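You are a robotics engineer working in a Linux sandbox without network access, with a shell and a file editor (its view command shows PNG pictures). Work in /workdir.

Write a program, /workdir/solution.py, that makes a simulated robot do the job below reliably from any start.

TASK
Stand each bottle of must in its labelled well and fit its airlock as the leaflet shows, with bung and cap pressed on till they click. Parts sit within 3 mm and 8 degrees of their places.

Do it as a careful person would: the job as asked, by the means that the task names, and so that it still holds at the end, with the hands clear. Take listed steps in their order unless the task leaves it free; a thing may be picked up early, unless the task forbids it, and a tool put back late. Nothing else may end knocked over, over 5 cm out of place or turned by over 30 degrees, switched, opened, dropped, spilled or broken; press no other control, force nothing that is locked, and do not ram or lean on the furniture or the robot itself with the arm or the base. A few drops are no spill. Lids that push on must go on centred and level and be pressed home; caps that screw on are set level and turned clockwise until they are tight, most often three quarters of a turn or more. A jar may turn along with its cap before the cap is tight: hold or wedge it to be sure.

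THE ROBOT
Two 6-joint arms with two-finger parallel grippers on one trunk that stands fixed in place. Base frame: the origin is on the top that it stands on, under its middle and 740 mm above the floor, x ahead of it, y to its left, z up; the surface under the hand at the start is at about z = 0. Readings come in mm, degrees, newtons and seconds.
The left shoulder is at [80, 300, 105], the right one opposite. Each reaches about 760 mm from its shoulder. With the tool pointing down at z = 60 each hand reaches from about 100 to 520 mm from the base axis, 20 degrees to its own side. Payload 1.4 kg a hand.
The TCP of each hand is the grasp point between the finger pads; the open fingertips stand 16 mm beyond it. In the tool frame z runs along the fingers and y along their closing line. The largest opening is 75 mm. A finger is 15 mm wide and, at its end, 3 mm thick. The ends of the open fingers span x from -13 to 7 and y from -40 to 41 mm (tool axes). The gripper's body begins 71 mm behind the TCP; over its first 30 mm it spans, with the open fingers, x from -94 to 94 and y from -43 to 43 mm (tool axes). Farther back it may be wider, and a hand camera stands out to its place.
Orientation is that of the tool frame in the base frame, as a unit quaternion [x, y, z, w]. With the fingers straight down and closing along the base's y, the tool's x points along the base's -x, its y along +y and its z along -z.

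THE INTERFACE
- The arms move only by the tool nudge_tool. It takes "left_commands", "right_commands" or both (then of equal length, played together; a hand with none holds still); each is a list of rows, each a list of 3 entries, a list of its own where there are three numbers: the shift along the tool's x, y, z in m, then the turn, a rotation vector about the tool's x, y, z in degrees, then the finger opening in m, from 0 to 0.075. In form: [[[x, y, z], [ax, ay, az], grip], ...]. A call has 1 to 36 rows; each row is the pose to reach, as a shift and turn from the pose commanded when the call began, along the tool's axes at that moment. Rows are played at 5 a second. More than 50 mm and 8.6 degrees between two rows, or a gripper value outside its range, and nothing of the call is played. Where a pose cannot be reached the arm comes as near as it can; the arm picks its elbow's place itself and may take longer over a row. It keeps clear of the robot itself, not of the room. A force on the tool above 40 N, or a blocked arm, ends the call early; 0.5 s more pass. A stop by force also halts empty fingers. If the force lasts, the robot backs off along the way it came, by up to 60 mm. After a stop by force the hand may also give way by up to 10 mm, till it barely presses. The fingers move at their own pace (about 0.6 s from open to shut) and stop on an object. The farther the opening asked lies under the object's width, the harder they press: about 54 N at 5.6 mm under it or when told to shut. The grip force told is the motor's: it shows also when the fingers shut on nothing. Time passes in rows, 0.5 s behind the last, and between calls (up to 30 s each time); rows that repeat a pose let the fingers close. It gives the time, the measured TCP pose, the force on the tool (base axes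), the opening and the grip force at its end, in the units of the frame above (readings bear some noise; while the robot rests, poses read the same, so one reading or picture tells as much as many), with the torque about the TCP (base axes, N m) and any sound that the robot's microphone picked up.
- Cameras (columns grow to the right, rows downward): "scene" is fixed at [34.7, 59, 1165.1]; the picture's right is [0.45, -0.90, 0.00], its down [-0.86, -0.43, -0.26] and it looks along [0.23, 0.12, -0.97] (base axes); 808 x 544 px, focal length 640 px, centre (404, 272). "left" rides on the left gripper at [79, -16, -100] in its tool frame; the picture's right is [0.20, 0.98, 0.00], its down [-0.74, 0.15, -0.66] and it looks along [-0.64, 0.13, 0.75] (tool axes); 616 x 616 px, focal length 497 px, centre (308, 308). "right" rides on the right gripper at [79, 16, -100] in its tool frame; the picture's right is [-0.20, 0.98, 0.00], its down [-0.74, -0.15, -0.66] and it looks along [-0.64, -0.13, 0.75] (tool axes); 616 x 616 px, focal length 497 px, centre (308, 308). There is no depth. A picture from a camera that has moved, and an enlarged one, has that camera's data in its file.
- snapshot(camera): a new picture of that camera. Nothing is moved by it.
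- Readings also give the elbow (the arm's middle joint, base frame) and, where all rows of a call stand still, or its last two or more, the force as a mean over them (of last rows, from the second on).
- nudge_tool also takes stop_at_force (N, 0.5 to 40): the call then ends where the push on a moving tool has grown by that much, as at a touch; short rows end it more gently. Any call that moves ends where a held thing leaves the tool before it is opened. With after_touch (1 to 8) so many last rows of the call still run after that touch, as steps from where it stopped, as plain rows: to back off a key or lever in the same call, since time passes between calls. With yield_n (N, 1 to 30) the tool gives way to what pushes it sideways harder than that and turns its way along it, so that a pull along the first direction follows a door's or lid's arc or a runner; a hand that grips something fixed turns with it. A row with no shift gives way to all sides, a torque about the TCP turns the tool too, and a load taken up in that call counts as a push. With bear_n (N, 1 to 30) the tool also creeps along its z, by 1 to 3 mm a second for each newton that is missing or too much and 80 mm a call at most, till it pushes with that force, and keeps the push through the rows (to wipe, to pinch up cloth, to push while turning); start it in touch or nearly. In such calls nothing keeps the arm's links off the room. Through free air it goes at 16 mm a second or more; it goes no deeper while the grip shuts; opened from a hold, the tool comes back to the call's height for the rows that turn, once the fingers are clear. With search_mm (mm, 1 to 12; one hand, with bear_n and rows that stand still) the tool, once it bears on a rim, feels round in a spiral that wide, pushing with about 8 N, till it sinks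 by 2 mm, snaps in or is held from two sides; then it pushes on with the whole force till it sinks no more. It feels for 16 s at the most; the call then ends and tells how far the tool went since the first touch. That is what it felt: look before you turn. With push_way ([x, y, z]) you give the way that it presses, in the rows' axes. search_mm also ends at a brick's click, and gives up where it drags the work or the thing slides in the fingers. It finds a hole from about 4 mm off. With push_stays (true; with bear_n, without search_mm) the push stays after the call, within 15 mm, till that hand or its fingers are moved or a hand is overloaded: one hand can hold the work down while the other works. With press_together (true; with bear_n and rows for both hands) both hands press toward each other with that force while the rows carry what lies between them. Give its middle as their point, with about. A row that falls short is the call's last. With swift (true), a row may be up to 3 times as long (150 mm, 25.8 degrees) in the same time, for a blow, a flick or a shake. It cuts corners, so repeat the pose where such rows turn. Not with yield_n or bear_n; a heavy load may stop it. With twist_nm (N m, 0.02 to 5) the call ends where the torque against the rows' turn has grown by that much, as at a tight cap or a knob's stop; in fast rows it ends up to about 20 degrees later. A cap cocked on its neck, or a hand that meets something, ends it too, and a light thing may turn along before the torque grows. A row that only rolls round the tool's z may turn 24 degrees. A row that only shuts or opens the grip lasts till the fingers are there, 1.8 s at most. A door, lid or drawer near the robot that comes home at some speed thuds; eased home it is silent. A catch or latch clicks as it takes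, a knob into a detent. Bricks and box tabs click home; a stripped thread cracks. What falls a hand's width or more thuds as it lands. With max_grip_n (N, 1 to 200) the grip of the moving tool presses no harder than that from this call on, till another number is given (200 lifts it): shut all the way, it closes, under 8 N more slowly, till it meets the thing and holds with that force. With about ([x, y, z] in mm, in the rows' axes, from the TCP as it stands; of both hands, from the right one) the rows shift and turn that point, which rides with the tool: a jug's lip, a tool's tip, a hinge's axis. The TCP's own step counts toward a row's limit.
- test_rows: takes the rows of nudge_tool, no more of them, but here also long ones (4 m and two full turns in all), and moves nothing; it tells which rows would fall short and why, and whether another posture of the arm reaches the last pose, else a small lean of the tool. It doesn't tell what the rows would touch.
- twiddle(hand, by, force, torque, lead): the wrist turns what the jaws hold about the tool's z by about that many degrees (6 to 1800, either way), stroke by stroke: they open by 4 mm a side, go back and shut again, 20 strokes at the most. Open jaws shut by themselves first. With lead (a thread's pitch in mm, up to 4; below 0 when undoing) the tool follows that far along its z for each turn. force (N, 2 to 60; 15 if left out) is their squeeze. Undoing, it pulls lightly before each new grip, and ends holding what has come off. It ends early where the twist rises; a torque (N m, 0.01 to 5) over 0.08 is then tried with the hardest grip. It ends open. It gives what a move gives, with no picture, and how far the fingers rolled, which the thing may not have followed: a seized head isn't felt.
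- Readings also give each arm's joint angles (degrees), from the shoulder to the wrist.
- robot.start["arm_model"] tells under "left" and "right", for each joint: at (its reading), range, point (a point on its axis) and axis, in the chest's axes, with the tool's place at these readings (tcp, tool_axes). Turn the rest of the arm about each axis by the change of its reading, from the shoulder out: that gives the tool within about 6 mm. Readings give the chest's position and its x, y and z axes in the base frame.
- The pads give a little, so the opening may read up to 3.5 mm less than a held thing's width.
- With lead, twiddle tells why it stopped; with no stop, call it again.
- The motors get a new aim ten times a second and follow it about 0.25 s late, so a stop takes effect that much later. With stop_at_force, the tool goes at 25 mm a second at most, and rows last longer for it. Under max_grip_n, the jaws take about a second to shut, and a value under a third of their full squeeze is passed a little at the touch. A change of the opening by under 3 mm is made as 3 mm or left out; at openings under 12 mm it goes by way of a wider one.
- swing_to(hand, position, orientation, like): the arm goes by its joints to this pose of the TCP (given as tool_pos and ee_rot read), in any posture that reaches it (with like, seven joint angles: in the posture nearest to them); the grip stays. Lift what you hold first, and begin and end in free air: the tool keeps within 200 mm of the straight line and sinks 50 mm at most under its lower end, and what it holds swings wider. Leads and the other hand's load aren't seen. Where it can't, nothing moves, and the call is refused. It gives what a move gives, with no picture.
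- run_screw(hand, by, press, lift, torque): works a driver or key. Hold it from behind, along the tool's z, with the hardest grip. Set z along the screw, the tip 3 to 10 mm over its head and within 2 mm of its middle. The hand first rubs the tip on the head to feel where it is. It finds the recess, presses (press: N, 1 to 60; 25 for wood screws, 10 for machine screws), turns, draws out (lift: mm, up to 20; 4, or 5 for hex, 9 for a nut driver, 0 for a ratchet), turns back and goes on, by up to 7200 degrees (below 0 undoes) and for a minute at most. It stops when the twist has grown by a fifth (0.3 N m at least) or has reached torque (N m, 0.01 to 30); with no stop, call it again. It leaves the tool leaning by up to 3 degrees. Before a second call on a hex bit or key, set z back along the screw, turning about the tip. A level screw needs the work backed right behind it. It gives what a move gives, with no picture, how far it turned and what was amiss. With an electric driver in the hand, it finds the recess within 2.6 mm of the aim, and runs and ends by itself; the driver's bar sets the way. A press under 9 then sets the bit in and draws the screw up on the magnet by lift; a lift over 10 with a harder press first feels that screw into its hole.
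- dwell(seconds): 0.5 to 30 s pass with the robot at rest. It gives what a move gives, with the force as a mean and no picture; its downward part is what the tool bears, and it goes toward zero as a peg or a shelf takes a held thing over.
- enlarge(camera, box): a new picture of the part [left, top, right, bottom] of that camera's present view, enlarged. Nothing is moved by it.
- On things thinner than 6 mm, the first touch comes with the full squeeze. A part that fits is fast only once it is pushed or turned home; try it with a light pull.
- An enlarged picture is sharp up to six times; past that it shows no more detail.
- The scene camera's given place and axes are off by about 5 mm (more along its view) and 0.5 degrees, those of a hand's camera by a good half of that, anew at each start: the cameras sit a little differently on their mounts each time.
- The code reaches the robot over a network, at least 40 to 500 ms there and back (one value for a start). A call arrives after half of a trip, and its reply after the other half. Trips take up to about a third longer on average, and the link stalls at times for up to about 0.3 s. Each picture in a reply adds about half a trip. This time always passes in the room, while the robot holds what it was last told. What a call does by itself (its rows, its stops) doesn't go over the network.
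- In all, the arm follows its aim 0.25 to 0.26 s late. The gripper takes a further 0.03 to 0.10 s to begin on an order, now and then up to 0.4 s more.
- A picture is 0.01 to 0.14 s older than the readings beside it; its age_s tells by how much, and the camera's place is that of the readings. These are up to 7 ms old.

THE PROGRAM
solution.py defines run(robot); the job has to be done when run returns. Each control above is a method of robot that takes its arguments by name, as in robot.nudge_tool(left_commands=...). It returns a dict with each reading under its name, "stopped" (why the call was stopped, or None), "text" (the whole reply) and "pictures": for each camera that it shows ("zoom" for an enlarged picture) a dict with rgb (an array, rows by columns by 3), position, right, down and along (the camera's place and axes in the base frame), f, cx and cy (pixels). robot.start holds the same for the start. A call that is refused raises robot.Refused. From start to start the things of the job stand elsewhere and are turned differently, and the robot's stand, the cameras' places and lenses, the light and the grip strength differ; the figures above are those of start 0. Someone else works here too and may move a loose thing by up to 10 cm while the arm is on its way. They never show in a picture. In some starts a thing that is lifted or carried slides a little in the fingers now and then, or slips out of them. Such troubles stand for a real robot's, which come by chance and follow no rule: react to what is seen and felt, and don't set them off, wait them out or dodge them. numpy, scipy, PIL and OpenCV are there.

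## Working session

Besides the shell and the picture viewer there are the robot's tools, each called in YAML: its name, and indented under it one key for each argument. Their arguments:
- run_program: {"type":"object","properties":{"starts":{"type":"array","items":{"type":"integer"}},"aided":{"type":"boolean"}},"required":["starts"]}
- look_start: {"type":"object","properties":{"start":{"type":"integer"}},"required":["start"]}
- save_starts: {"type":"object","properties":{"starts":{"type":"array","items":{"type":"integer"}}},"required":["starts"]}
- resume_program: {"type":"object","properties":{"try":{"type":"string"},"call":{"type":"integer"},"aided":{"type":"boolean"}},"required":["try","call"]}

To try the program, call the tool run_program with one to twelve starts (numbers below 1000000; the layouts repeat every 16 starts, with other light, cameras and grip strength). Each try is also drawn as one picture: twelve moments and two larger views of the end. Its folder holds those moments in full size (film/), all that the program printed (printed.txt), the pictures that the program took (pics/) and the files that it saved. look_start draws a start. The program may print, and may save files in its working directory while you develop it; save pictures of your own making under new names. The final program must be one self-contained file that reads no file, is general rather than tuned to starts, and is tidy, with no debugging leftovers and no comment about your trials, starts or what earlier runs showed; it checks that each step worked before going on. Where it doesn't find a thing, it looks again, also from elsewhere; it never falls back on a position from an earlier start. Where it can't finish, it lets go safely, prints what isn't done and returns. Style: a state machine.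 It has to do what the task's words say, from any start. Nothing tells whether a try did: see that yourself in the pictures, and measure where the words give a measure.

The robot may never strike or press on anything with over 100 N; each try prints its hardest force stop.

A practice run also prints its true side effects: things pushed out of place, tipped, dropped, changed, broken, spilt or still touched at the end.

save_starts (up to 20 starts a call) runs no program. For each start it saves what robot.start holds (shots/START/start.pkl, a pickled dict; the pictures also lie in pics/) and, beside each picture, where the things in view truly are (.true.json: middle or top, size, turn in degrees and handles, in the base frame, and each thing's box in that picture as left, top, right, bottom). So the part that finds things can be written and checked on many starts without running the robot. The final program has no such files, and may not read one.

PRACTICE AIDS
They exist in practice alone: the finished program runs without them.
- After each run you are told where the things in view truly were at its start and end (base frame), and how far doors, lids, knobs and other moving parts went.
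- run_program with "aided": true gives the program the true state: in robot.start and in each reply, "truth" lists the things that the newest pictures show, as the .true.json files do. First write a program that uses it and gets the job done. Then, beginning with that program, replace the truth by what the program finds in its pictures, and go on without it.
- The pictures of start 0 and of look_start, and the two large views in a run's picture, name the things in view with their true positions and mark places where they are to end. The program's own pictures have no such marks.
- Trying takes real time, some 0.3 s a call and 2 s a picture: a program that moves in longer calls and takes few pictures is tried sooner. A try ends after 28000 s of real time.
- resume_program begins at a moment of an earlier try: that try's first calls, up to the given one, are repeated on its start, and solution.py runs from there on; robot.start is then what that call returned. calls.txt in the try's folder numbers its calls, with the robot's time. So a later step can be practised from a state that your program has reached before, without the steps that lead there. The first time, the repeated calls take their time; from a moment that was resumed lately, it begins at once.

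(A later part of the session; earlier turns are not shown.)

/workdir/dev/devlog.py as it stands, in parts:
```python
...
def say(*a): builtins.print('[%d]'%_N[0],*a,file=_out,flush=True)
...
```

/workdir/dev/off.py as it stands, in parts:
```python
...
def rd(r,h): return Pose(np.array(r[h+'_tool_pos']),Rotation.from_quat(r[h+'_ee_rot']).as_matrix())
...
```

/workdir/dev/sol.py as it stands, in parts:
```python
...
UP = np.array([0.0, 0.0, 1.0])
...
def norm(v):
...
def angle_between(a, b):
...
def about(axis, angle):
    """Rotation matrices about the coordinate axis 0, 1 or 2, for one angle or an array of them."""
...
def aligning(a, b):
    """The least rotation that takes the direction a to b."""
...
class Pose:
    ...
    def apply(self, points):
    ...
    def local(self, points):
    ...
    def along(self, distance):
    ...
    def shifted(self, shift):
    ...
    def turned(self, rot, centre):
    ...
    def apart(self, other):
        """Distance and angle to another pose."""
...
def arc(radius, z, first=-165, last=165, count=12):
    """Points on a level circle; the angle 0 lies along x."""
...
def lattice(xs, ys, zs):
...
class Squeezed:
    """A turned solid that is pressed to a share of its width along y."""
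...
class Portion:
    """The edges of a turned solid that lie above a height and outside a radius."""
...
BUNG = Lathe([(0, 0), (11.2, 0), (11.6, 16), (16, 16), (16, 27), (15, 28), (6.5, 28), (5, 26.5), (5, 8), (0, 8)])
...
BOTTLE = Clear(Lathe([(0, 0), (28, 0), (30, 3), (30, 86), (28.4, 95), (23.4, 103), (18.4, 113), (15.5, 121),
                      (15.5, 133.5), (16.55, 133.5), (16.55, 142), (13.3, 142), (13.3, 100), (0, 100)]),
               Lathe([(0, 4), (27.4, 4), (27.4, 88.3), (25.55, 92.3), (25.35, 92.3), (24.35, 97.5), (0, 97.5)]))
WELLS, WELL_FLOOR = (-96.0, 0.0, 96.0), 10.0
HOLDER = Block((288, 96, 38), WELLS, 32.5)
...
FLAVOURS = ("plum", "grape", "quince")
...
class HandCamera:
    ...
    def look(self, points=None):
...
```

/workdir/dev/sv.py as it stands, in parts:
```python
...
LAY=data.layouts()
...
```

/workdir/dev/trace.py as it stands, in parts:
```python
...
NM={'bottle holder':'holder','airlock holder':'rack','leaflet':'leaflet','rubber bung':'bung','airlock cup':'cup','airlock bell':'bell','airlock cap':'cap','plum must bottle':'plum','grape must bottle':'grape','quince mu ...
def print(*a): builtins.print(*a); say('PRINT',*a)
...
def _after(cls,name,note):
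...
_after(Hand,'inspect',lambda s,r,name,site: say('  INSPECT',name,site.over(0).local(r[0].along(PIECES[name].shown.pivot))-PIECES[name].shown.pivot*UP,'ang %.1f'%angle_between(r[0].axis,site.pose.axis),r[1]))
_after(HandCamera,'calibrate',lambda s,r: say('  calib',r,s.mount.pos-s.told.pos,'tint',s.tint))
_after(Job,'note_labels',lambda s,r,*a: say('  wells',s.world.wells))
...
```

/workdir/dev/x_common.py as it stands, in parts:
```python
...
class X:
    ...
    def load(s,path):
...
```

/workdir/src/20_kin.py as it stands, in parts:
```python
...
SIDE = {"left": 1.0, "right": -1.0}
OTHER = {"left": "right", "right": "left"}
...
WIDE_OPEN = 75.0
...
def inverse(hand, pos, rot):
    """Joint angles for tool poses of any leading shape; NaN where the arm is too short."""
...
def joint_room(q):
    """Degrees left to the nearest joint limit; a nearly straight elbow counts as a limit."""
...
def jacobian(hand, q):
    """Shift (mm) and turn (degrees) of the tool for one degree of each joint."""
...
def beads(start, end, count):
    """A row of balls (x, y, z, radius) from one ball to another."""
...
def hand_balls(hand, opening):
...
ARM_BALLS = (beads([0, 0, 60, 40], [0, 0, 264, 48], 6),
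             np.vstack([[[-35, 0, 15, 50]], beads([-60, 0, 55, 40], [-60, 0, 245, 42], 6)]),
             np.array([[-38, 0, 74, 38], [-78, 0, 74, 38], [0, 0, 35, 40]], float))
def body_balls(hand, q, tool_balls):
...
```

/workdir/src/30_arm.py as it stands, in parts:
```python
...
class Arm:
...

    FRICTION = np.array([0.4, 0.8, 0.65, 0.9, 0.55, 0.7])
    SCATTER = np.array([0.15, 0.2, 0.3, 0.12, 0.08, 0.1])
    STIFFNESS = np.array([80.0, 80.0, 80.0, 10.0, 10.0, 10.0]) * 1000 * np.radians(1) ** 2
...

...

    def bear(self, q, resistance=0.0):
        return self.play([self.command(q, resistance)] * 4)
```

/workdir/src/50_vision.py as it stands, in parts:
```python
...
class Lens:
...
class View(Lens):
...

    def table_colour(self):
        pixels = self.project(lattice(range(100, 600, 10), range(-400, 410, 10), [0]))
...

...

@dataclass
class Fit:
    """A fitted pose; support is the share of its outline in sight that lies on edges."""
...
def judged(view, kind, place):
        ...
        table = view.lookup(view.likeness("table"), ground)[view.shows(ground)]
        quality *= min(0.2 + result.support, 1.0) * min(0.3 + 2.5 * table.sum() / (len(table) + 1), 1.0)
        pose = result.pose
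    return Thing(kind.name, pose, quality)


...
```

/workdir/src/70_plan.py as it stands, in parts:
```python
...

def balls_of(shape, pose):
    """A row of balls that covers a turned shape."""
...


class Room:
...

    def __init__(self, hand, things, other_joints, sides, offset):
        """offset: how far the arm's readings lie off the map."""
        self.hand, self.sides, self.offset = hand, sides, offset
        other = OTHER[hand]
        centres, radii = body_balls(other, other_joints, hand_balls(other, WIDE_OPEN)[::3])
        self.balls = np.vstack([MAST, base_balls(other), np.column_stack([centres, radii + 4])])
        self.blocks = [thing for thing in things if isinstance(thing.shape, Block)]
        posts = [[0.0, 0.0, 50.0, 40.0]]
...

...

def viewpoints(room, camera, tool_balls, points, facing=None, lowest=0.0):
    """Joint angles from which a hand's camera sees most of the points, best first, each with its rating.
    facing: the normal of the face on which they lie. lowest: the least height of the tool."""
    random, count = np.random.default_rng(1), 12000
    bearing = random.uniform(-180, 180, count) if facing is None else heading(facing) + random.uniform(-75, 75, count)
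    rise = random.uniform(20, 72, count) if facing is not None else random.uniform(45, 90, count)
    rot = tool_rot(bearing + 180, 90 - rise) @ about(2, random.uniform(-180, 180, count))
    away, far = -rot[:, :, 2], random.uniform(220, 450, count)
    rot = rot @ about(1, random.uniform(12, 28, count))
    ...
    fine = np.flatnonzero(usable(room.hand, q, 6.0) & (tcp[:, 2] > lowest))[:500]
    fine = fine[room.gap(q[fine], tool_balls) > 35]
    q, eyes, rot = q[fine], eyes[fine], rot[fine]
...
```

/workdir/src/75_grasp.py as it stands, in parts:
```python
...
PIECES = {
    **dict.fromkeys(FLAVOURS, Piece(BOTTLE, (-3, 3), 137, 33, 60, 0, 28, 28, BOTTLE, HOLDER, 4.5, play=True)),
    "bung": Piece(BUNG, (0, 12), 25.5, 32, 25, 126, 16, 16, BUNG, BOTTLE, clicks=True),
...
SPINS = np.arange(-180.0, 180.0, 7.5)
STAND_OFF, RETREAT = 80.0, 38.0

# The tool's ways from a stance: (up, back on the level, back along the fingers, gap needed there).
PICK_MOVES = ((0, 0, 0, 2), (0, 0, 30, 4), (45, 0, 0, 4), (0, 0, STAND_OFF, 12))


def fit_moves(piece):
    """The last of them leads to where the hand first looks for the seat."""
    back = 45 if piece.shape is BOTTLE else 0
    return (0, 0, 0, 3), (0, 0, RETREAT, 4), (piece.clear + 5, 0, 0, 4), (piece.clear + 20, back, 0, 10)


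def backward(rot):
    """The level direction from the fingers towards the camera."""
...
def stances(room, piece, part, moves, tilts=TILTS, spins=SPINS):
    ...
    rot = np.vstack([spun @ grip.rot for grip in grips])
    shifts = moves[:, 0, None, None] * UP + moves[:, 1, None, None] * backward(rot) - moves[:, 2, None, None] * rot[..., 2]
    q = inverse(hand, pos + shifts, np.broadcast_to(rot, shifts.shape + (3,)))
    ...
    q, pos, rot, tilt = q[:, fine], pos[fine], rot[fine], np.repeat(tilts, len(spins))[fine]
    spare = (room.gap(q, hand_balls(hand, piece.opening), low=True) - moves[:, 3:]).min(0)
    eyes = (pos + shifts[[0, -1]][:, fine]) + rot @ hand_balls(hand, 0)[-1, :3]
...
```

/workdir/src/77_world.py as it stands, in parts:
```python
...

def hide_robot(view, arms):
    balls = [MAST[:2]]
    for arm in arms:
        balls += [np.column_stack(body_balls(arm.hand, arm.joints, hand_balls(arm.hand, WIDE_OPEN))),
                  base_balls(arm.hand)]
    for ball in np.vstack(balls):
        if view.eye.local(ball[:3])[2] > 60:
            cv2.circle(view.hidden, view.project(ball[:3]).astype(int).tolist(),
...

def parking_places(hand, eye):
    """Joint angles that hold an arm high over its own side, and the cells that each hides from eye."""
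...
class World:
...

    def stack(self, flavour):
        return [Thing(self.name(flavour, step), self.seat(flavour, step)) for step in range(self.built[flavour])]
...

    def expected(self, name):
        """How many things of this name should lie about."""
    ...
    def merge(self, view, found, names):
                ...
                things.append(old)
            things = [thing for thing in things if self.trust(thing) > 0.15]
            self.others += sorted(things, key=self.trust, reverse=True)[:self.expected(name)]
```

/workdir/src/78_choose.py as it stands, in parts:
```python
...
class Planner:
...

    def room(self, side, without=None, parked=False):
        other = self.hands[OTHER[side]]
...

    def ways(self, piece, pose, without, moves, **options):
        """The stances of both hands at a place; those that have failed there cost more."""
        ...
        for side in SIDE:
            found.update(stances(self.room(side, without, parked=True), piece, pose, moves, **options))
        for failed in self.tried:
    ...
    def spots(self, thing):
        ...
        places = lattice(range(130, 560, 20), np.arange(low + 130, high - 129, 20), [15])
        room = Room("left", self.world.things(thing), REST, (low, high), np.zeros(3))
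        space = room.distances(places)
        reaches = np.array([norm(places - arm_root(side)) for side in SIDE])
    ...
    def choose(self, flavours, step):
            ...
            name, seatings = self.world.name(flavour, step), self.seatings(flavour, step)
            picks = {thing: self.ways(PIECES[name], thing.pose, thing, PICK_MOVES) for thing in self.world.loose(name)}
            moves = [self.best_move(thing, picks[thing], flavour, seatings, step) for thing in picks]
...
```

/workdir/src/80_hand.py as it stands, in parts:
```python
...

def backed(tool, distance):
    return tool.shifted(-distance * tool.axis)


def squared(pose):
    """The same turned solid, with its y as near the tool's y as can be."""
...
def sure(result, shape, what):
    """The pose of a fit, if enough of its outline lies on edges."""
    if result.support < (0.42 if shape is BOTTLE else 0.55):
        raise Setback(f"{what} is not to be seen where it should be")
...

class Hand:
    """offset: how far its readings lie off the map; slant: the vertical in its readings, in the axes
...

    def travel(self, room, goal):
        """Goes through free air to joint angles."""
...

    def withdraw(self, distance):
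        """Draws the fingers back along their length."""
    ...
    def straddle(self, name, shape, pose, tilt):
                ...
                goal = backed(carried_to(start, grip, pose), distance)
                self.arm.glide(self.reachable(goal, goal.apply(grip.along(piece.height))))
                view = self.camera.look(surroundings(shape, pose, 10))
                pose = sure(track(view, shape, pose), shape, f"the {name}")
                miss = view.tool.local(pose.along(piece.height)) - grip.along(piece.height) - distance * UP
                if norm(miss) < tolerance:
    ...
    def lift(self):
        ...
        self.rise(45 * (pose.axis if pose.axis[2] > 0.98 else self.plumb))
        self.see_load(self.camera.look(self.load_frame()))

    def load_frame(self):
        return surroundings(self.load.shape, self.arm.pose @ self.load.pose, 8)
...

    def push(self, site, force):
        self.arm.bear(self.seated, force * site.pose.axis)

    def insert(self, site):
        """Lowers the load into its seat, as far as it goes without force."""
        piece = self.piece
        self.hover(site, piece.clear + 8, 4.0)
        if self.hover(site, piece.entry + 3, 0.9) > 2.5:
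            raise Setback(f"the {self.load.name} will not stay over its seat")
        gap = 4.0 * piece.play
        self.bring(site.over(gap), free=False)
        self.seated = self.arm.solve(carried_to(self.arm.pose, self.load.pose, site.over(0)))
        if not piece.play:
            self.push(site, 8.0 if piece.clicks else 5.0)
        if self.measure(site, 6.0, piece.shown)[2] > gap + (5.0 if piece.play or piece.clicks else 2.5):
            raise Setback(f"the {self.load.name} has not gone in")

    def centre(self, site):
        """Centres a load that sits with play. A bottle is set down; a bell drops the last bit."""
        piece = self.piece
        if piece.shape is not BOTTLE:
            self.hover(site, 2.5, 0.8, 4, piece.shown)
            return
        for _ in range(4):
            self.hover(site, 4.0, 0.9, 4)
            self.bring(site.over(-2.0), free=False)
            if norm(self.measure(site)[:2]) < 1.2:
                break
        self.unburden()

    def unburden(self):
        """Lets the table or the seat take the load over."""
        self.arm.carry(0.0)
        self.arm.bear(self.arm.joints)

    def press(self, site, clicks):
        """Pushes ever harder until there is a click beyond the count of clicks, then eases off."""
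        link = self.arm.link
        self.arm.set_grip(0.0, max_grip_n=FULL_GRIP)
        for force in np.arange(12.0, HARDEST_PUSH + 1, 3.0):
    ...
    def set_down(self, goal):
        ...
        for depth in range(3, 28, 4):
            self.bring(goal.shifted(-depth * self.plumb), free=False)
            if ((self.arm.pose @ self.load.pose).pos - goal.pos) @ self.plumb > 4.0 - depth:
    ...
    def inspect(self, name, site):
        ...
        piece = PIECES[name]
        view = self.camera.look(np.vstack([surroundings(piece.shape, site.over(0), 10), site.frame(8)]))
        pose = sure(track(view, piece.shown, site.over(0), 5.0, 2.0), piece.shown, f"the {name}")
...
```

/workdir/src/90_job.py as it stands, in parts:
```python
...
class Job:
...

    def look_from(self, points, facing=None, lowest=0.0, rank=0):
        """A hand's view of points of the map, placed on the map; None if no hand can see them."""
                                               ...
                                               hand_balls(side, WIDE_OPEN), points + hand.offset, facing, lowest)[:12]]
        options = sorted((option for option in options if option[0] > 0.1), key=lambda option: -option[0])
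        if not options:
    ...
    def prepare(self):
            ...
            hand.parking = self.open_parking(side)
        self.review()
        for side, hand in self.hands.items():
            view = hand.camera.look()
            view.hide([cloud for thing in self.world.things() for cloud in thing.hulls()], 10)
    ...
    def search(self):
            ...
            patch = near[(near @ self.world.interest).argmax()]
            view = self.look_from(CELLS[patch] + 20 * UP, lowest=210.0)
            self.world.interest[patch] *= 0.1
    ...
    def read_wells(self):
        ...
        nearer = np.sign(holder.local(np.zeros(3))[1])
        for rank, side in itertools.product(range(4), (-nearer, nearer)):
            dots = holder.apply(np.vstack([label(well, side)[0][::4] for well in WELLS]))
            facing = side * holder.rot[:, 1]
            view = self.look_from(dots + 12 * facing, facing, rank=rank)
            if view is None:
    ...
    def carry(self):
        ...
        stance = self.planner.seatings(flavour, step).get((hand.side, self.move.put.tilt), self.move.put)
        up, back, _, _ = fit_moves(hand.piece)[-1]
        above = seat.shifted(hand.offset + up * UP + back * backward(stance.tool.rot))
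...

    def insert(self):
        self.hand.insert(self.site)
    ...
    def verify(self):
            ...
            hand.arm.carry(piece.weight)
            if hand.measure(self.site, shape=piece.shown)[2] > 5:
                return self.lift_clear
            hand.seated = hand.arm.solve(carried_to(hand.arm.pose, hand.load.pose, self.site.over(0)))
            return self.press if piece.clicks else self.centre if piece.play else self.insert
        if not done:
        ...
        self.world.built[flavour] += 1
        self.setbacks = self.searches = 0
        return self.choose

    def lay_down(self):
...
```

View /workdir/v/a.png

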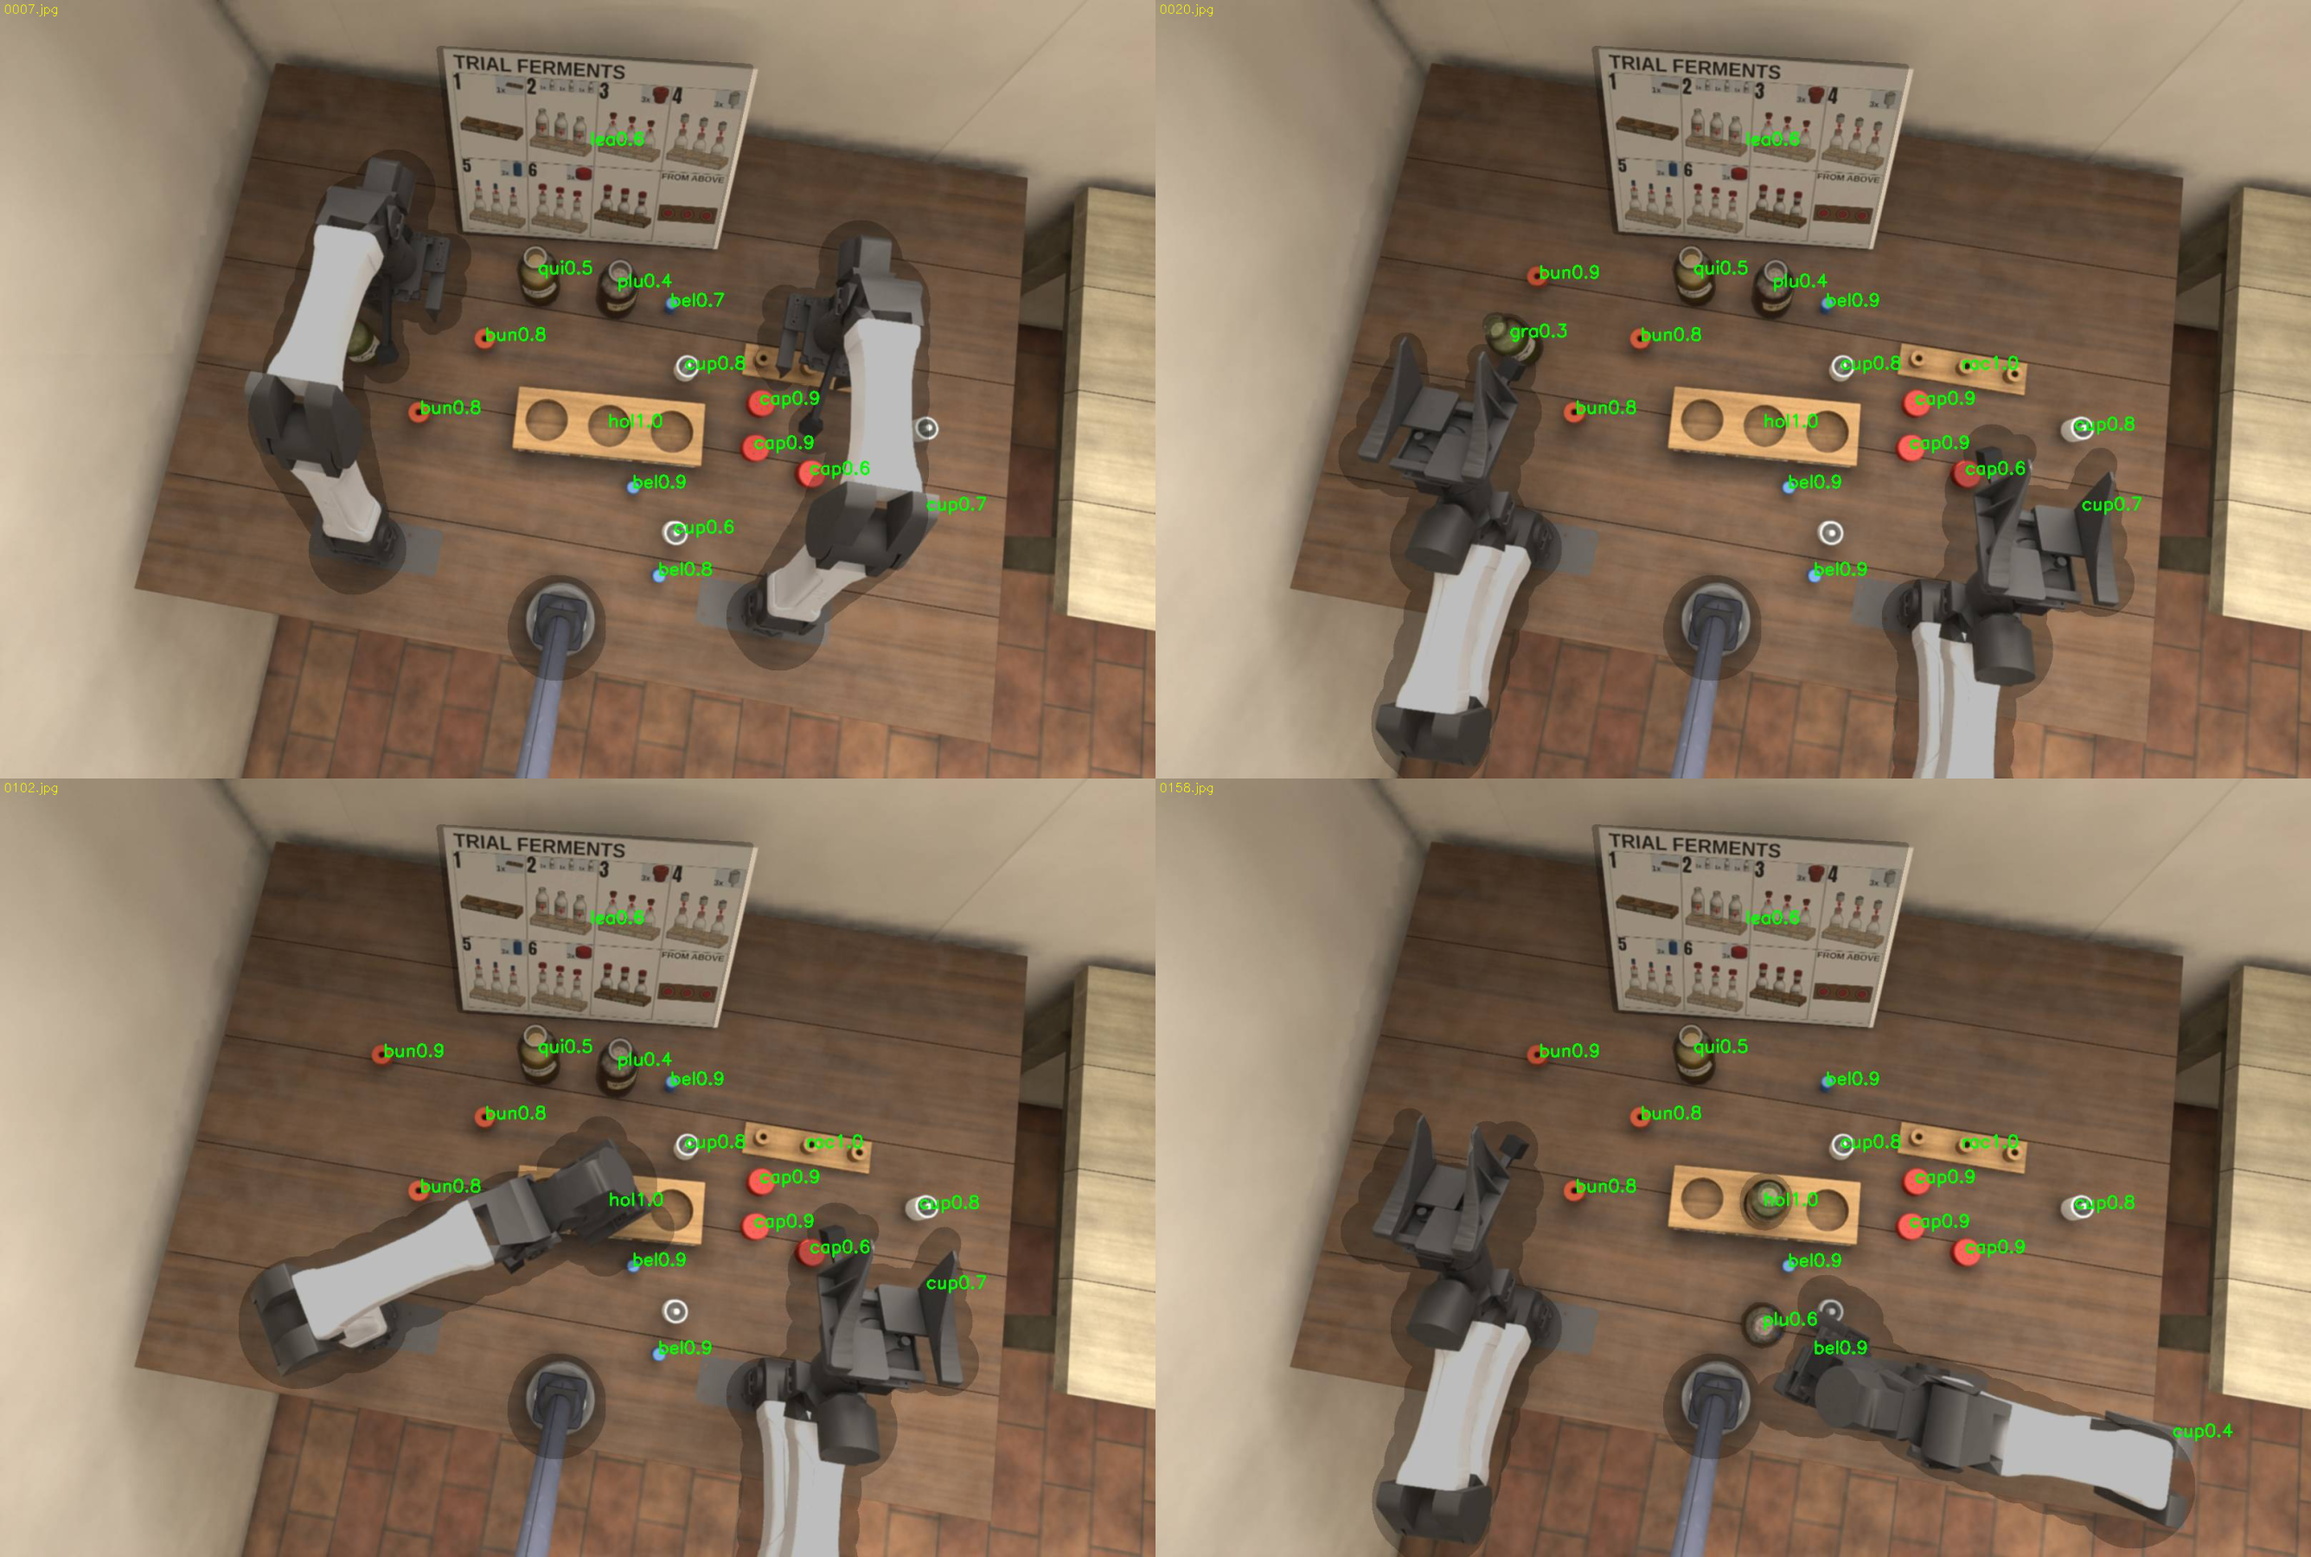

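```bash
cd /workdir; cat > dev/ed.py <<'EOF'
def sub(path,old,new,count=1):
    path='/workdir/'+path; s=open(path).read(); assert old in s,(path,old); open(path,'w').write(s.replace(old,new,count))
def cut(path,start,end,new):
    path='/workdir/'+path; s=open(path).read(); a=s.index(start); b=s.index(end,a+1) if end else len(s); open(path,'w').write(s[:a]+new+s[b:])
EOF
cd dev; python3 - <<'EOF'
from ed import *
sub('src/20_kin.py','np.vstack([[[-35, 0, 15, 50]], beads(','np.vstack([[[-35, 0, 15, 50], [-72, -26, 0, 36], [-72, 26, 0, 36]], beads(')
sub('src/20_kin.py','''np.vstack([[[-35, 0, 15, 50], [-72, -26, 0, 36], [-72, 26, 0, 36]], beads([-60, 0, 55, 40], [-60, 0, 245, 42], 6)]),''',
'''np.vstack([[[-35, 0, 15, 50], [-72, -26, 0, 36], [-72, 26, 0, 36]],
                        beads([-60, 0, 55, 40], [-60, 0, 245, 42], 6)]),''')
sub('src/30_arm.py','''    def bear(self''','''    def trim(self, point, goal, free=True):
        """Brings a point of the tool closer to goal. Each joint that moves adds its own scatter, so as
        few of them move as will do."""
        weights = np.array([1.0, 1.0, 0.35, 0.4, 0.4, 0.2])
        for _ in range(3):
            q, tool = self.joints, self.pose
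            slopes = jacobian(self.hand, q)
            slopes[:3] += np.cross(np.radians(slopes[3:]).T, tool.rot @ point).T
            slopes, miss = weights[:, None] * slopes, weights * np.append(goal - tool.apply(point), np.zeros(3))
            best, change = miss @ miss - 0.15, None
            for size in (1, 2, 3):
                for moved in map(list, itertools.combinations(range(5), size)):
                    step = np.zeros(6)
                    step[moved] = np.linalg.lstsq(slopes[:, moved], miss, rcond=None)[0]
                    left = np.square(slopes @ step - miss).sum() + np.square(slopes[:, moved] * self.SCATTER[moved]).sum() / 2
                    if left < best and joint_room(q + step) > -0.5:
                        best, change = left, step
            if change is None:
                return
            self.follow([q + change], free)

    def bear(self''')
sub('src/30_arm.py','SCATTER = np.array([0.15, 0.2, 0.3, 0.12, 0.08, 0.1])','SCATTER = np.array([0.1, 0.2, 0.28, 0.15, 0.1, 0.1])')
sub('src/50_vision.py','''    def table_colour(self):''','''    def hide_balls(self, balls, margin):
        for ball in balls:
            if self.eye.local(ball[:3])[2] > 60:
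                cv2.circle(self.hidden, self.project(ball[:3]).astype(int).tolist(),
                           int(1.1 * (ball[3] + margin) * self.scale(ball[:3])), 1, -1)

    def table_colour(self):''')
sub('src/50_vision.py','''        quality *= min(0.2 + result.support, 1.0) * min(0.3 + 2.5 * table.sum() / (len(table) + 1), 1.0)
''','''        quality *= min(0.2 + result.support, 1.0) * min(0.3 + 2.5 * table.sum() / (len(table) + 1), 1.0)
        quality *= 0.6 + 0.4 * len(table) / len(ground)
''')
cut('src/77_world.py','def hide_robot','def parking_places','''def hide_robot(view, arms):
    view.hide_balls(MAST[:2], 10)
    for arm in arms:
        view.hide_balls(np.vstack([arm_balls(arm.hand, arm.joints), base_balls(arm.hand)]), 12)


''')
sub('src/70_plan.py','''def balls_of(shape, pose):''','''def arm_balls(hand, q, every=1):
    """The balls of an arm and its open hand; every thins the hand's out."""
    return np.column_stack(body_balls(hand, q, hand_balls(hand, WIDE_OPEN)[::every]))


def balls_of(shape, pose):''')
sub('src/70_plan.py','''    def __init__(self, hand, things, other_joints, sides, offset):
        """offset: how far the arm's readings lie off the map."""
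        self.hand, self.sides, self.offset = hand, sides, offset
        other = OTHER[hand]
        centres, radii = body_balls(other, other_joints, hand_balls(other, WIDE_OPEN)[::3])
        self.balls = np.vstack([MAST, base_balls(other), np.column_stack([centres, radii + 4])])
''','''    def __init__(self, hand, things, other_balls, sides, offset):
        """offset: how far the arm's readings lie off the map."""
        self.hand, self.sides, self.offset = hand, sides, offset
        self.balls = np.vstack([MAST, base_balls(OTHER[hand]), other_balls + [0, 0, 0, 4]])
''')
sub('src/70_plan.py','rise = random.uniform(20, 72, count) if facing is not None else random.uniform(45, 90, count)','rise = random.uniform(*rises, count)')
sub('src/70_plan.py','def viewpoints(room, camera, tool_balls, points, facing=None, lowest=0.0):','def viewpoints(room, camera, points, rises, facing=None, lowest=0.0):')
sub('src/70_plan.py','''    facing: the normal of the face on which they lie. lowest: the least height of the tool."""''','''    rises: the range of the camera's elevation; facing: the normal of the face on which the points lie;
    lowest: the least height of the tool."""''')
sub('src/70_plan.py','room.gap(q[fine], tool_balls) > 35','room.gap(q[fine], hand_balls(room.hand, WIDE_OPEN)) > 35')
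sub('src/70_plan.py','random.uniform(220, 450, count)','random.uniform(260, 450, count)')
cut('src/78_choose.py','    def room(self','    def ways','''    def room(self, side, without=None, other=None):
        """other: balls that stand for the other arm; by default it is taken as it is."""
        other = self.hands[OTHER[side]].body() if other is None else other
        return Room(side, self.world.things(without), other, self.world.sides(), self.hands[side].offset)

    def free_room(self, side, without=None):
        """The room for an arm once the other is parked."""
        return self.room(side, without, arm_balls(OTHER[side], self.hands[OTHER[side]].parking, 3))

    def lookouts(self, stance, flavour):
        """Joint angles from which the other hand can watch a bottle go into its well, best first."""
        side, seat = OTHER[stance.hand], self.world.seat(flavour, 0)
        tools = stance.tool, stance.tool.shifted(50 * UP), backed(stance.tool, RETREAT)
        room = self.room(side, other=np.vstack([arm_balls(stance.hand, inverse(stance.hand, tool.pos, tool.rot), 3)
                                                for tool in tools]))
        points = np.vstack([seat.apply(np.vstack([arc(38, 34, count=8), arc(25, 75, count=4), arc(25, 125, count=4)])),
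                            self.world.holder.pose.apply(lattice((-140, -48, 48, 140), (-46, 46), [44]))])
        return viewpoints(room, self.hands[side].camera, points + room.offset, (25, 55))

''')
sub('src/78_choose.py','self.room(side, without, parked=True)','self.free_room(side, without)')
sub('src/78_choose.py','''room = Room("left", self.world.things(thing), REST, (low, high), np.zeros(3))
        space = room.distances(places)''','''space = np.min([self.free_room(side, thing).distances(places + self.hands[side].offset) for side in SIDE], 0)''')
sub('src/78_choose.py','for thing in self.world.loose(name)}','for thing in self.world.likeliest(name)}')
sub('src/77_world.py','''    def expected(self, name):''','''    def likeliest(self, name):
        return sorted(self.loose(name), key=self.trust, reverse=True)[:self.expected(name)]

    def expected(self, name):''')
sub('src/77_world.py','''            things = [thing for thing in things if self.trust(thing) > 0.15]
            self.others += sorted(things, key=self.trust, reverse=True)[:self.expected(name)]''',
'''            self.others += [thing for rank, thing in enumerate(sorted(things, key=self.trust, reverse=True))
                            if self.trust(thing) > (0.15 if rank < self.expected(name) else 0.45)]''')
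cut('src/75_grasp.py','def fit_moves','def backward','''def fit_moves(piece):
    return (0, 0, 3), (0, RETREAT, 4), (piece.clear + 5, 0, 4), (piece.clear + LEEWAY, 0, 10)


''')
cut('src/75_grasp.py','def backward','@dataclass','''def backed(tool, distance):
    return tool.shifted(-distance * tool.axis)


''')
sub('src/75_grasp.py','STAND_OFF, RETREAT = 80.0, 38.0','STAND_OFF, RETREAT, LEEWAY = 80.0, 38.0, 20.0')
sub('src/75_grasp.py','''(up, back on the level, back along the fingers, gap needed there).
PICK_MOVES = ((0, 0, 0, 2), (0, 0, 30, 4), (45, 0, 0, 4), (0, 0, STAND_OFF, 12))''','''(up, back along the fingers, gap needed there).
PICK_MOVES = ((0, 0, 2), (0, 30, 4), (45, 0, 4), (0, STAND_OFF, 12))''')
sub('src/75_grasp.py','moves[:, 0, None, None] * UP + moves[:, 1, None, None] * backward(rot) - moves[:, 2, None, None] * rot[..., 2]','moves[:, 0, None, None] * UP - moves[:, 1, None, None] * rot[..., 2]')
sub('src/75_grasp.py','moves[:, 3:]','moves[:, 2:]')
sub('src/75_grasp.py','Piece(BOTTLE, (-3, 3), 137, 33, 60, 0, 28, 28, BOTTLE, HOLDER, 4.5, play=True)','Piece(BOTTLE, (-3, 3), 137, 33, 60, 0, 28, 28, Portion(BOTTLE, 40), HOLDER,\n                                    weight=4.5, play=True)')
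P='src/80_hand.py'
cut(P,'def backed','def squared','')
sub(P,'''    if result.support < (0.42 if shape is BOTTLE else 0.55):''','''    if result.support < (0.4 if shape.top == BOTTLE.top else 0.55):''')
cut(P,'@dataclass\nclass Site','class Hand:','''def sought(view, shape, pose, spread, lean):
    return locate(view, shape, pose, spread, 3.0) if spread > 10 else track(view, shape, pose, spread, lean)


class Site:
    """The thing below a seat, with its pose in the readings of the hand that works there."""

    def __init__(self, hand, below, seat, standing):
        """below, seat and standing (the things that hide parts of below) are as on the map."""
        self.hand, self.name, self.shape = hand, below.name, hand.piece.below
        self.pose, self.seat = hand.expected(below.pose, below.shape.top), below.pose.local(seat.pos)
        self.cover = [below.pose.local(cloud) for thing in standing for cloud in thing.hulls()]

    def over(self, gap):
        return Pose(self.pose.apply(self.seat + gap * UP), self.pose.rot)

    def frame(self, pose, margin):
        if self.shape is HOLDER:
            return surroundings(HOLDER, pose, margin)
        return pose.apply(np.vstack([arc(22 + margin, self.shape.top + z) for z in (margin, -40)]))

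    def find_below(self, view, pose, spread):
        view.hide([pose.apply(cloud) for cloud in self.cover], 3.0)
        return sure(sought(view, self.shape, pose, spread, 1.0), self.shape, f"the {self.name} below")

    def sight(self, name, shape, pose, spread):
        """Finds a piece near pose and the thing below in one picture; returns the piece's pose."""
        view = self.hand.camera.look(np.vstack([surroundings(shape, pose, 8), self.frame(self.pose, spread + 3)]))
        pose = sure(track(view, shape, pose, 3.5, 2.0), shape, f"the {name}")
        view.hide([pose.apply(cloud) for cloud in shape.hulls()], 0.7)
        self.pose = self.find_below(view, self.pose, spread)
        return pose

    def settled(self, pose):
        """How far a piece that is known to rest on its seat lies beside the middle."""
        return self.over(0).local(pose.pos) * [1, 1, 0]


class WatchedSite(Site):
    """A site that the load hides from its own hand, so that the other hand looks on."""

    def __init__(self, hand, below, seat, standing, watcher):
        super().__init__(hand, below, seat, standing)
        self.watcher, self.seen = watcher, watcher.expected(below.pose, below.shape.top)

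    def sight(self, name, shape, pose, spread):
        link = self.seen @ self.pose.inverse()
        seen = link @ pose
        view = self.watcher.camera.look(np.vstack([surroundings(shape, seen, spread), self.frame(self.seen, spread)]))
        balls = arm_balls(self.hand.side, self.hand.arm.joints)
        view.hide_balls(np.column_stack([link.apply(balls[:, :3]), balls[:, 3]]), 0)
        hidden = view.hidden.copy()
        seen = sure(sought(view, shape, seen, spread, 1.0), shape, f"the {name}")
        for margin in (spread, 2.0)[spread < 10:]:
            view.hidden = hidden.copy()
            view.hide([seen.apply(cloud) for cloud in shape.hulls()], 1.5)
            self.seen = self.find_below(view, self.seen, margin)
        self.pose = self.seen.turned(aligning(seen.axis, pose.axis), seen.pos).shifted(pose.pos - seen.pos)
        self.eye = self.seen.local(view.eye.pos)
        return pose

    def settled(self, pose):
        """The known height makes up for the camera's poor sense of distance."""
        miss, ray = self.over(0).local(pose.pos), self.eye - self.seat - 50 * UP
        return miss - np.clip(miss[2], -3, 3) / ray[2] * ray


''')
sub(P,'''    def travel(self, room, goal):''','''    def body(self):
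        """Balls that cover the arm and its load."""
        balls = [arm_balls(self.side, self.arm.joints, 3)]
        if self.load is not None:
            balls.append(balls_of(self.load.shape, self.arm.pose @ self.load.pose))
        return np.vstack(balls)

    def travel(self, room, goal):''')
sub(P,'''                self.arm.glide(self.reachable(goal, goal.apply(grip.along(piece.height))))
''','''                pad = grip.along(piece.height)
                self.steer(goal, pad, 12.0)
''')
sub(P,'view.tool.local(pose.along(piece.height)) - grip.along(piece.height) - distance * UP','view.tool.local(pose.along(piece.height)) - pad - distance * UP')
sub(P,'''    def withdraw(self''','''    def steer(self, tool, point, step, free=True):
        """Goes to a pose, with most care for one point (in tool axes)."""
        goal = tool.apply(point)
        tool = self.reachable(tool, goal)
        if norm(self.arm.pose.apply(point) - goal) > 4.0 or self.arm.pose.apart(tool)[1] > 2.0:
            self.arm.glide(tool, step, free)
        self.arm.trim(point, goal, free)

    def withdraw(self''')
cut(P,'        self.see_load(self.camera.look(self.load_frame()))\n\n    def load_frame','    def push(self','''        self.see_load()

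    def outline(self):
        """The shape of the load; the rubber bung gives in the grip."""
        if not self.holds():
            raise Setback(f"the {self.load.name} has left the fingers")
        share = min((self.arm.opening + 1) / self.piece.width, 1.0)
        return Squeezed(BUNG, share) if self.load.shape is BUNG else self.load.shape

    def see_load(self):
        """Measures how the load lies in the fingers."""
        shape, pose = self.outline(), self.arm.pose @ self.load.pose
        view = self.camera.look(surroundings(shape, pose, 8))
        pose = sure(track(view, shape, pose, 3.5, 2.0), shape, f"the {self.load.name} in the hand")
        self.load.pose = squared(view.tool.inverse() @ pose)

    # -- Putting it in its place

    def measure(self, site, spread=4.0, inserted=False):
        """Where the load's foot is, from its seat."""
        shape = self.outline()
        shape = self.piece.shown if inserted and shape is self.load.shape else shape
        pose = site.sight(self.load.name, shape, self.arm.pose @ self.load.pose, spread)
        self.load.pose = squared(self.arm.pose.inverse() @ pose)
        return site.over(0).local(pose.pos)

    def lower(self, goal):
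        """Takes the load to where it may touch something."""
        self.arm.glide(self.reachable(carried_to(self.arm.pose, self.load.pose, goal), goal.pos), 6.0, free=False)

    def hover(self, site, gap, tolerance, tries=5, inserted=False):
        """Centres the load over its seat; returns how far it is still off."""
        for _ in range(tries):
            self.steer(carried_to(self.arm.pose, self.load.pose, site.over(gap)), self.load.pose.pos, 8.0, not inserted)
            miss = self.measure(site, inserted=inserted) - gap * UP
            if norm(miss[:2]) < tolerance and abs(miss[2]) < tolerance + 1.5:
                break
        return norm(miss[:2])

''')
cut(P,'    def push(self','    def unburden','''    def push(self, site, force):
        self.arm.bear(self.seated, force * site.pose.axis)

    def aim_at_seat(self, site):
        seat = site.over(0)
        self.seated = self.arm.solve(self.reachable(carried_to(self.arm.pose, self.load.pose, seat), seat.pos))

    def insert(self, site):
        """Lowers the load into its seat, as far as it goes without force."""
        piece = self.piece
        self.hover(site, piece.clear + 8, 4.0)
        if self.hover(site, piece.entry + 3, 1.2 if piece.play else 0.8) > 2.5:
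            raise Setback(f"the {self.load.name} will not stay over its seat")
        gap = 4.0 * piece.play
        self.aim_at_seat(site)
        self.lower(site.over(gap))
        if not piece.play:
            self.push(site, 8.0 if piece.clicks else 5.0)
        if self.measure(site, 6.0, inserted=True)[2] > gap + (5.0 if piece.play or piece.clicks else 2.5):
            raise Setback(f"the {self.load.name} has not gone in")

    def centre(self, site):
        """Centres a load that sits with play. A bottle is set down; a bell drops the last bit."""
        if self.load.shape is not BOTTLE:
            self.hover(site, 2.5, 0.7, 4, inserted=True)
            return
        aside = np.zeros(3)
        for _ in range(4):
            goal = site.over(0).shifted(site.pose.rot @ aside)
            self.steer(carried_to(self.arm.pose, self.load.pose, goal.shifted(4 * goal.axis)), self.load.pose.pos, 6.0, False)
            self.lower(goal.shifted(-4 * goal.axis))
            miss = self.measure(site, inserted=True)
            beside = site.settled(self.arm.pose @ self.load.pose)
            if norm(beside) < 1.0:
                break
            aside = (miss - beside) * [1, 1, 0]
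        self.unburden()

''')
sub(P,'''        self.see_load(self.camera.look(self.load_frame()))
        self.bring(goal.shifted(12 * self.plumb))
''','''        self.see_load()
        self.steer(carried_to(self.arm.pose, self.load.pose, goal.shifted(12 * self.plumb)), self.load.pose.pos, 8.0)
''')
sub(P,'self.bring(goal.shifted(-depth * self.plumb), free=False)','self.lower(goal.shifted(-depth * self.plumb))')
cut(P,'''        view = self.camera.look(np.vstack([surroundings(piece.shape, site.over(0), 10)''',None,'''        pose = site.sight(name, piece.shown, site.over(0), 5.0)
        miss = site.over(0).local(pose.along(piece.shown.pivot)) - piece.shown.pivot * UP
        slack = 2.0 * (piece.shape is BOTTLE)
        return pose, max(norm(miss[:2]), abs(miss[2])) < 2.3 + slack and angle_between(pose.axis, site.pose.axis) < 6


''')
P='src/90_job.py'
cut(P,'    def look_from','        options = sorted(','''    def look_from(self, points, rises, facing=None, lowest=0.0, rank=0):
        """A hand's view of points of the map, placed on the map; None if no hand can see them."""
        options = [(rating, side, q) for side, hand in self.hands.items() for rating, q in
                   viewpoints(self.planner.free_room(side), hand.camera, points + hand.offset, rises, facing, lowest)[:12]]
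''')
sub(P,'self.look_from(CELLS[patch] + 20 * UP, lowest=210.0)','self.look_from(CELLS[patch] + 20 * UP, (45, 90), lowest=210.0)')
sub(P,'self.look_from(dots + 12 * facing, facing, rank=rank)','self.look_from(dots + 12 * facing, (28, 72), facing, rank=rank)')
sub(P,'itertools.product(range(4), (-nearer, nearer))','itertools.product(range(4), (nearer, -nearer))')
cut(P,'        up, back, _, _ = fit_moves','    def insert(self)','''        above = seat.shifted(hand.offset + (hand.piece.clear + LEEWAY) * UP)
        self.use(hand.side)
        hand.travel(self.room, hand.arm.solve(hand.reachable(carried_to(stance.tool, hand.load.pose, above), above.pos)))
        standing = self.world.standing_on(flavour, step)
        lookouts = self.planner.lookouts(stance, flavour) if below is self.world.holder else []
        if lookouts:
            watcher = self.hands[OTHER[hand.side]]
            watcher.travel(self.planner.room(watcher.side), lookouts[3 * self.attempts % len(lookouts)][1])
            self.site = WatchedSite(hand, below, seat, standing, watcher)
        else:
            self.site = Site(hand, below, seat, standing)
        hand.measure(self.site, 26.0)
        if not lookouts:
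            hand.compare(seat, self.site.over(0), 0.0)
        self.clicks = self.link.clicks
        return self.insert

''')
sub(P,'''            if hand.measure(self.site, shape=piece.shown)[2] > 5:
                return self.lift_clear
            hand.seated = hand.arm.solve(carried_to(hand.arm.pose, hand.load.pose, self.site.over(0)))
''','''            if hand.measure(self.site, inserted=True)[2] > 5:
                return self.lift_clear
            hand.aim_at_seat(self.site)
''')
sub(P,'''        self.review()
        self.attempts += 1
''','''        self.use(hand.side)
        self.review()
        self.attempts += 1
''')
sub(P,'''        self.setbacks = self.searches = 0
''','''        self.setbacks = self.searches = 0
        self.use(hand.side)
''')
sub('src/77_world.py','''    def stack(self, flavour):''','''    def standing_on(self, flavour, step):
        """What already stands on that thing."""
        if step == 0:
            return [thing for other in FLAVOURS for thing in self.stack(other)]
        return self.stack(flavour)[3:]

    def stack(self, flavour):''')
sub('dev/trace.py',"_after(HandCamera,'calibrate'","_after(WatchedSite,'settled',lambda s,r,*a: say('  settled',r))\n_after(Arm,'trim',lambda s,r,point,goal,*a: say('    trim',(s.pose.apply(point)-goal).round(1)))\n_after(HandCamera,'calibrate'")
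EOF
cd ..; python3 dev/build.py devlog.py trace.py; cat > dev/t16.py <<'EOF'
from off import *
import sv,time
from types import SimpleNamespace as NS
class FakeCam(HandCamera):
    def __init__(s,h):
        st=pickle.load(open('/workdir/shots/0/start.pkl','rb')); p=st['pictures'][h]
        s.mount=rd(st,h).inverse()@camera_pose(p); s.optics=p['f'],(p['cx']-.5,p['cy']-.5),(616,616)
def world(k):
    W=World()
    for u in sv.LAY[str(k)]:
        n=sv.NM[u['name']]; c=np.array(u['centre']); th=Thing(n,Pose(c-[0,0,u['size'][2]/2],about(2,u['yaw'])))
        if n=='holder': W.holder=th
        else: W.others.append(th)
    W.wells=dict(zip(FLAVOURS,WELLS)); return W
def planner(W): return Planner(W,{h:NS(offset=np.zeros(3),arm=NS(joints=REST),parking=REST,camera=FakeCam(h)) for h in SIDE})
if __name__=='__main__':
  for k in range(16):
    W=world(k); P=planner(W); out=[]; t0=time.time()
    for f in FLAVOURS:
        W.built={g:int(g!=f) for g in FLAVOURS}; S=P.seatings(f,0)
        for h in SIDE:
            b=min([s for s in S.values() if s.hand==h],key=lambda s:s.cost,default=None)
            if b: v=P.lookouts(b,f); out.append('%s%d n%d %s'%(h[0],b.tilt,len(v),'%.2f'%v[0][0] if v else '-'))
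        out.append('|')
    print(k,*out,'%.1fs'%(time.time()-t0))
EOF
export OMP_NUM_THREADS=1 OPENBLAS_NUM_THREADS=1; python3 dev/t16.py
```

```text
0 l35 n118 0.79 r35 n0 - | l35 n149 0.70 r49 n0 - | l35 n186 0.72 r70 n0 - | 0.7s
1 l35 n188 0.74 r42 n0 - | l35 n175 0.74 r35 n17 0.65 | l35 n115 0.72 r35 n97 0.63 | 0.9s
2 l35 n182 0.74 r49 n0 - | l35 n172 0.70 r35 n0 - | l35 n109 0.77 r35 n75 0.66 | 0.8s
3 l35 n42 0.61 r35 n72 0.71 | l35 n0 - r35 n73 0.70 | l35 n0 - r35 n82 0.71 | 0.8s
4 l35 n178 0.71 r35 n41 0.68 | l35 n128 0.64 r35 n96 0.68 | l35 n10 0.70 r35 n144 0.71 | 1.0s
5 l35 n116 0.69 r35 n49 0.65 | l35 n79 0.65 r35 n88 0.69 | l35 n132 0.73 r35 n161 0.69 | 1.0s
6 l35 n226 0.72 r63 n1 0.42 | l35 n192 0.78 r49 n8 0.58 | l35 n107 0.77 r35 n80 0.68 | 0.8s
7 l35 n206 0.79 r49 n0 - | l35 n229 0.78 r49 n33 0.61 | l35 n286 0.73 r63 n142 0.60 | 1.0s
8 l35 n0 - r35 n13 0.52 | l35 n76 0.67 r35 n11 0.58 | l21 n101 0.65 r35 n0 - | 0.8s
9 l35 n102 0.74 r35 n113 0.68 | l35 n181 0.74 r35 n28 0.65 | l35 n199 0.74 r42 n9 0.59 | 1.0s
10 l35 n214 0.68 r63 n0 - | l35 n181 0.74 r49 n0 - | l35 n101 0.77 r35 n24 0.64 | 0.7s
11 l35 n206 0.75 r35 n33 0.63 | l35 n159 0.68 r35 n94 0.65 | l35 n46 0.64 r35 n121 0.75 | 1.0s
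12 l35 n186 0.75 r35 n21 0.58 | l35 n130 0.68 r35 n111 0.68 | l35 n29 0.65 r35 n156 0.75 | 1.0s
13 l35 n181 0.79 r35 n0 - | l35 n164 0.68 r35 n64 0.68 | l35 n94 0.68 r35 n149 0.68 | 1.0s
14 l35 n38 0.66 r35 n72 0.76 | l49 n4 0.53 r35 n137 0.75 | l63 n0 - r35 n204 0.74 | 0.7s
15 l28 n152 0.70 r63 n0 - | l35 n133 0.65 r42 n0 - | l35 n104 0.84 r35 n0 - | 0.6s
```

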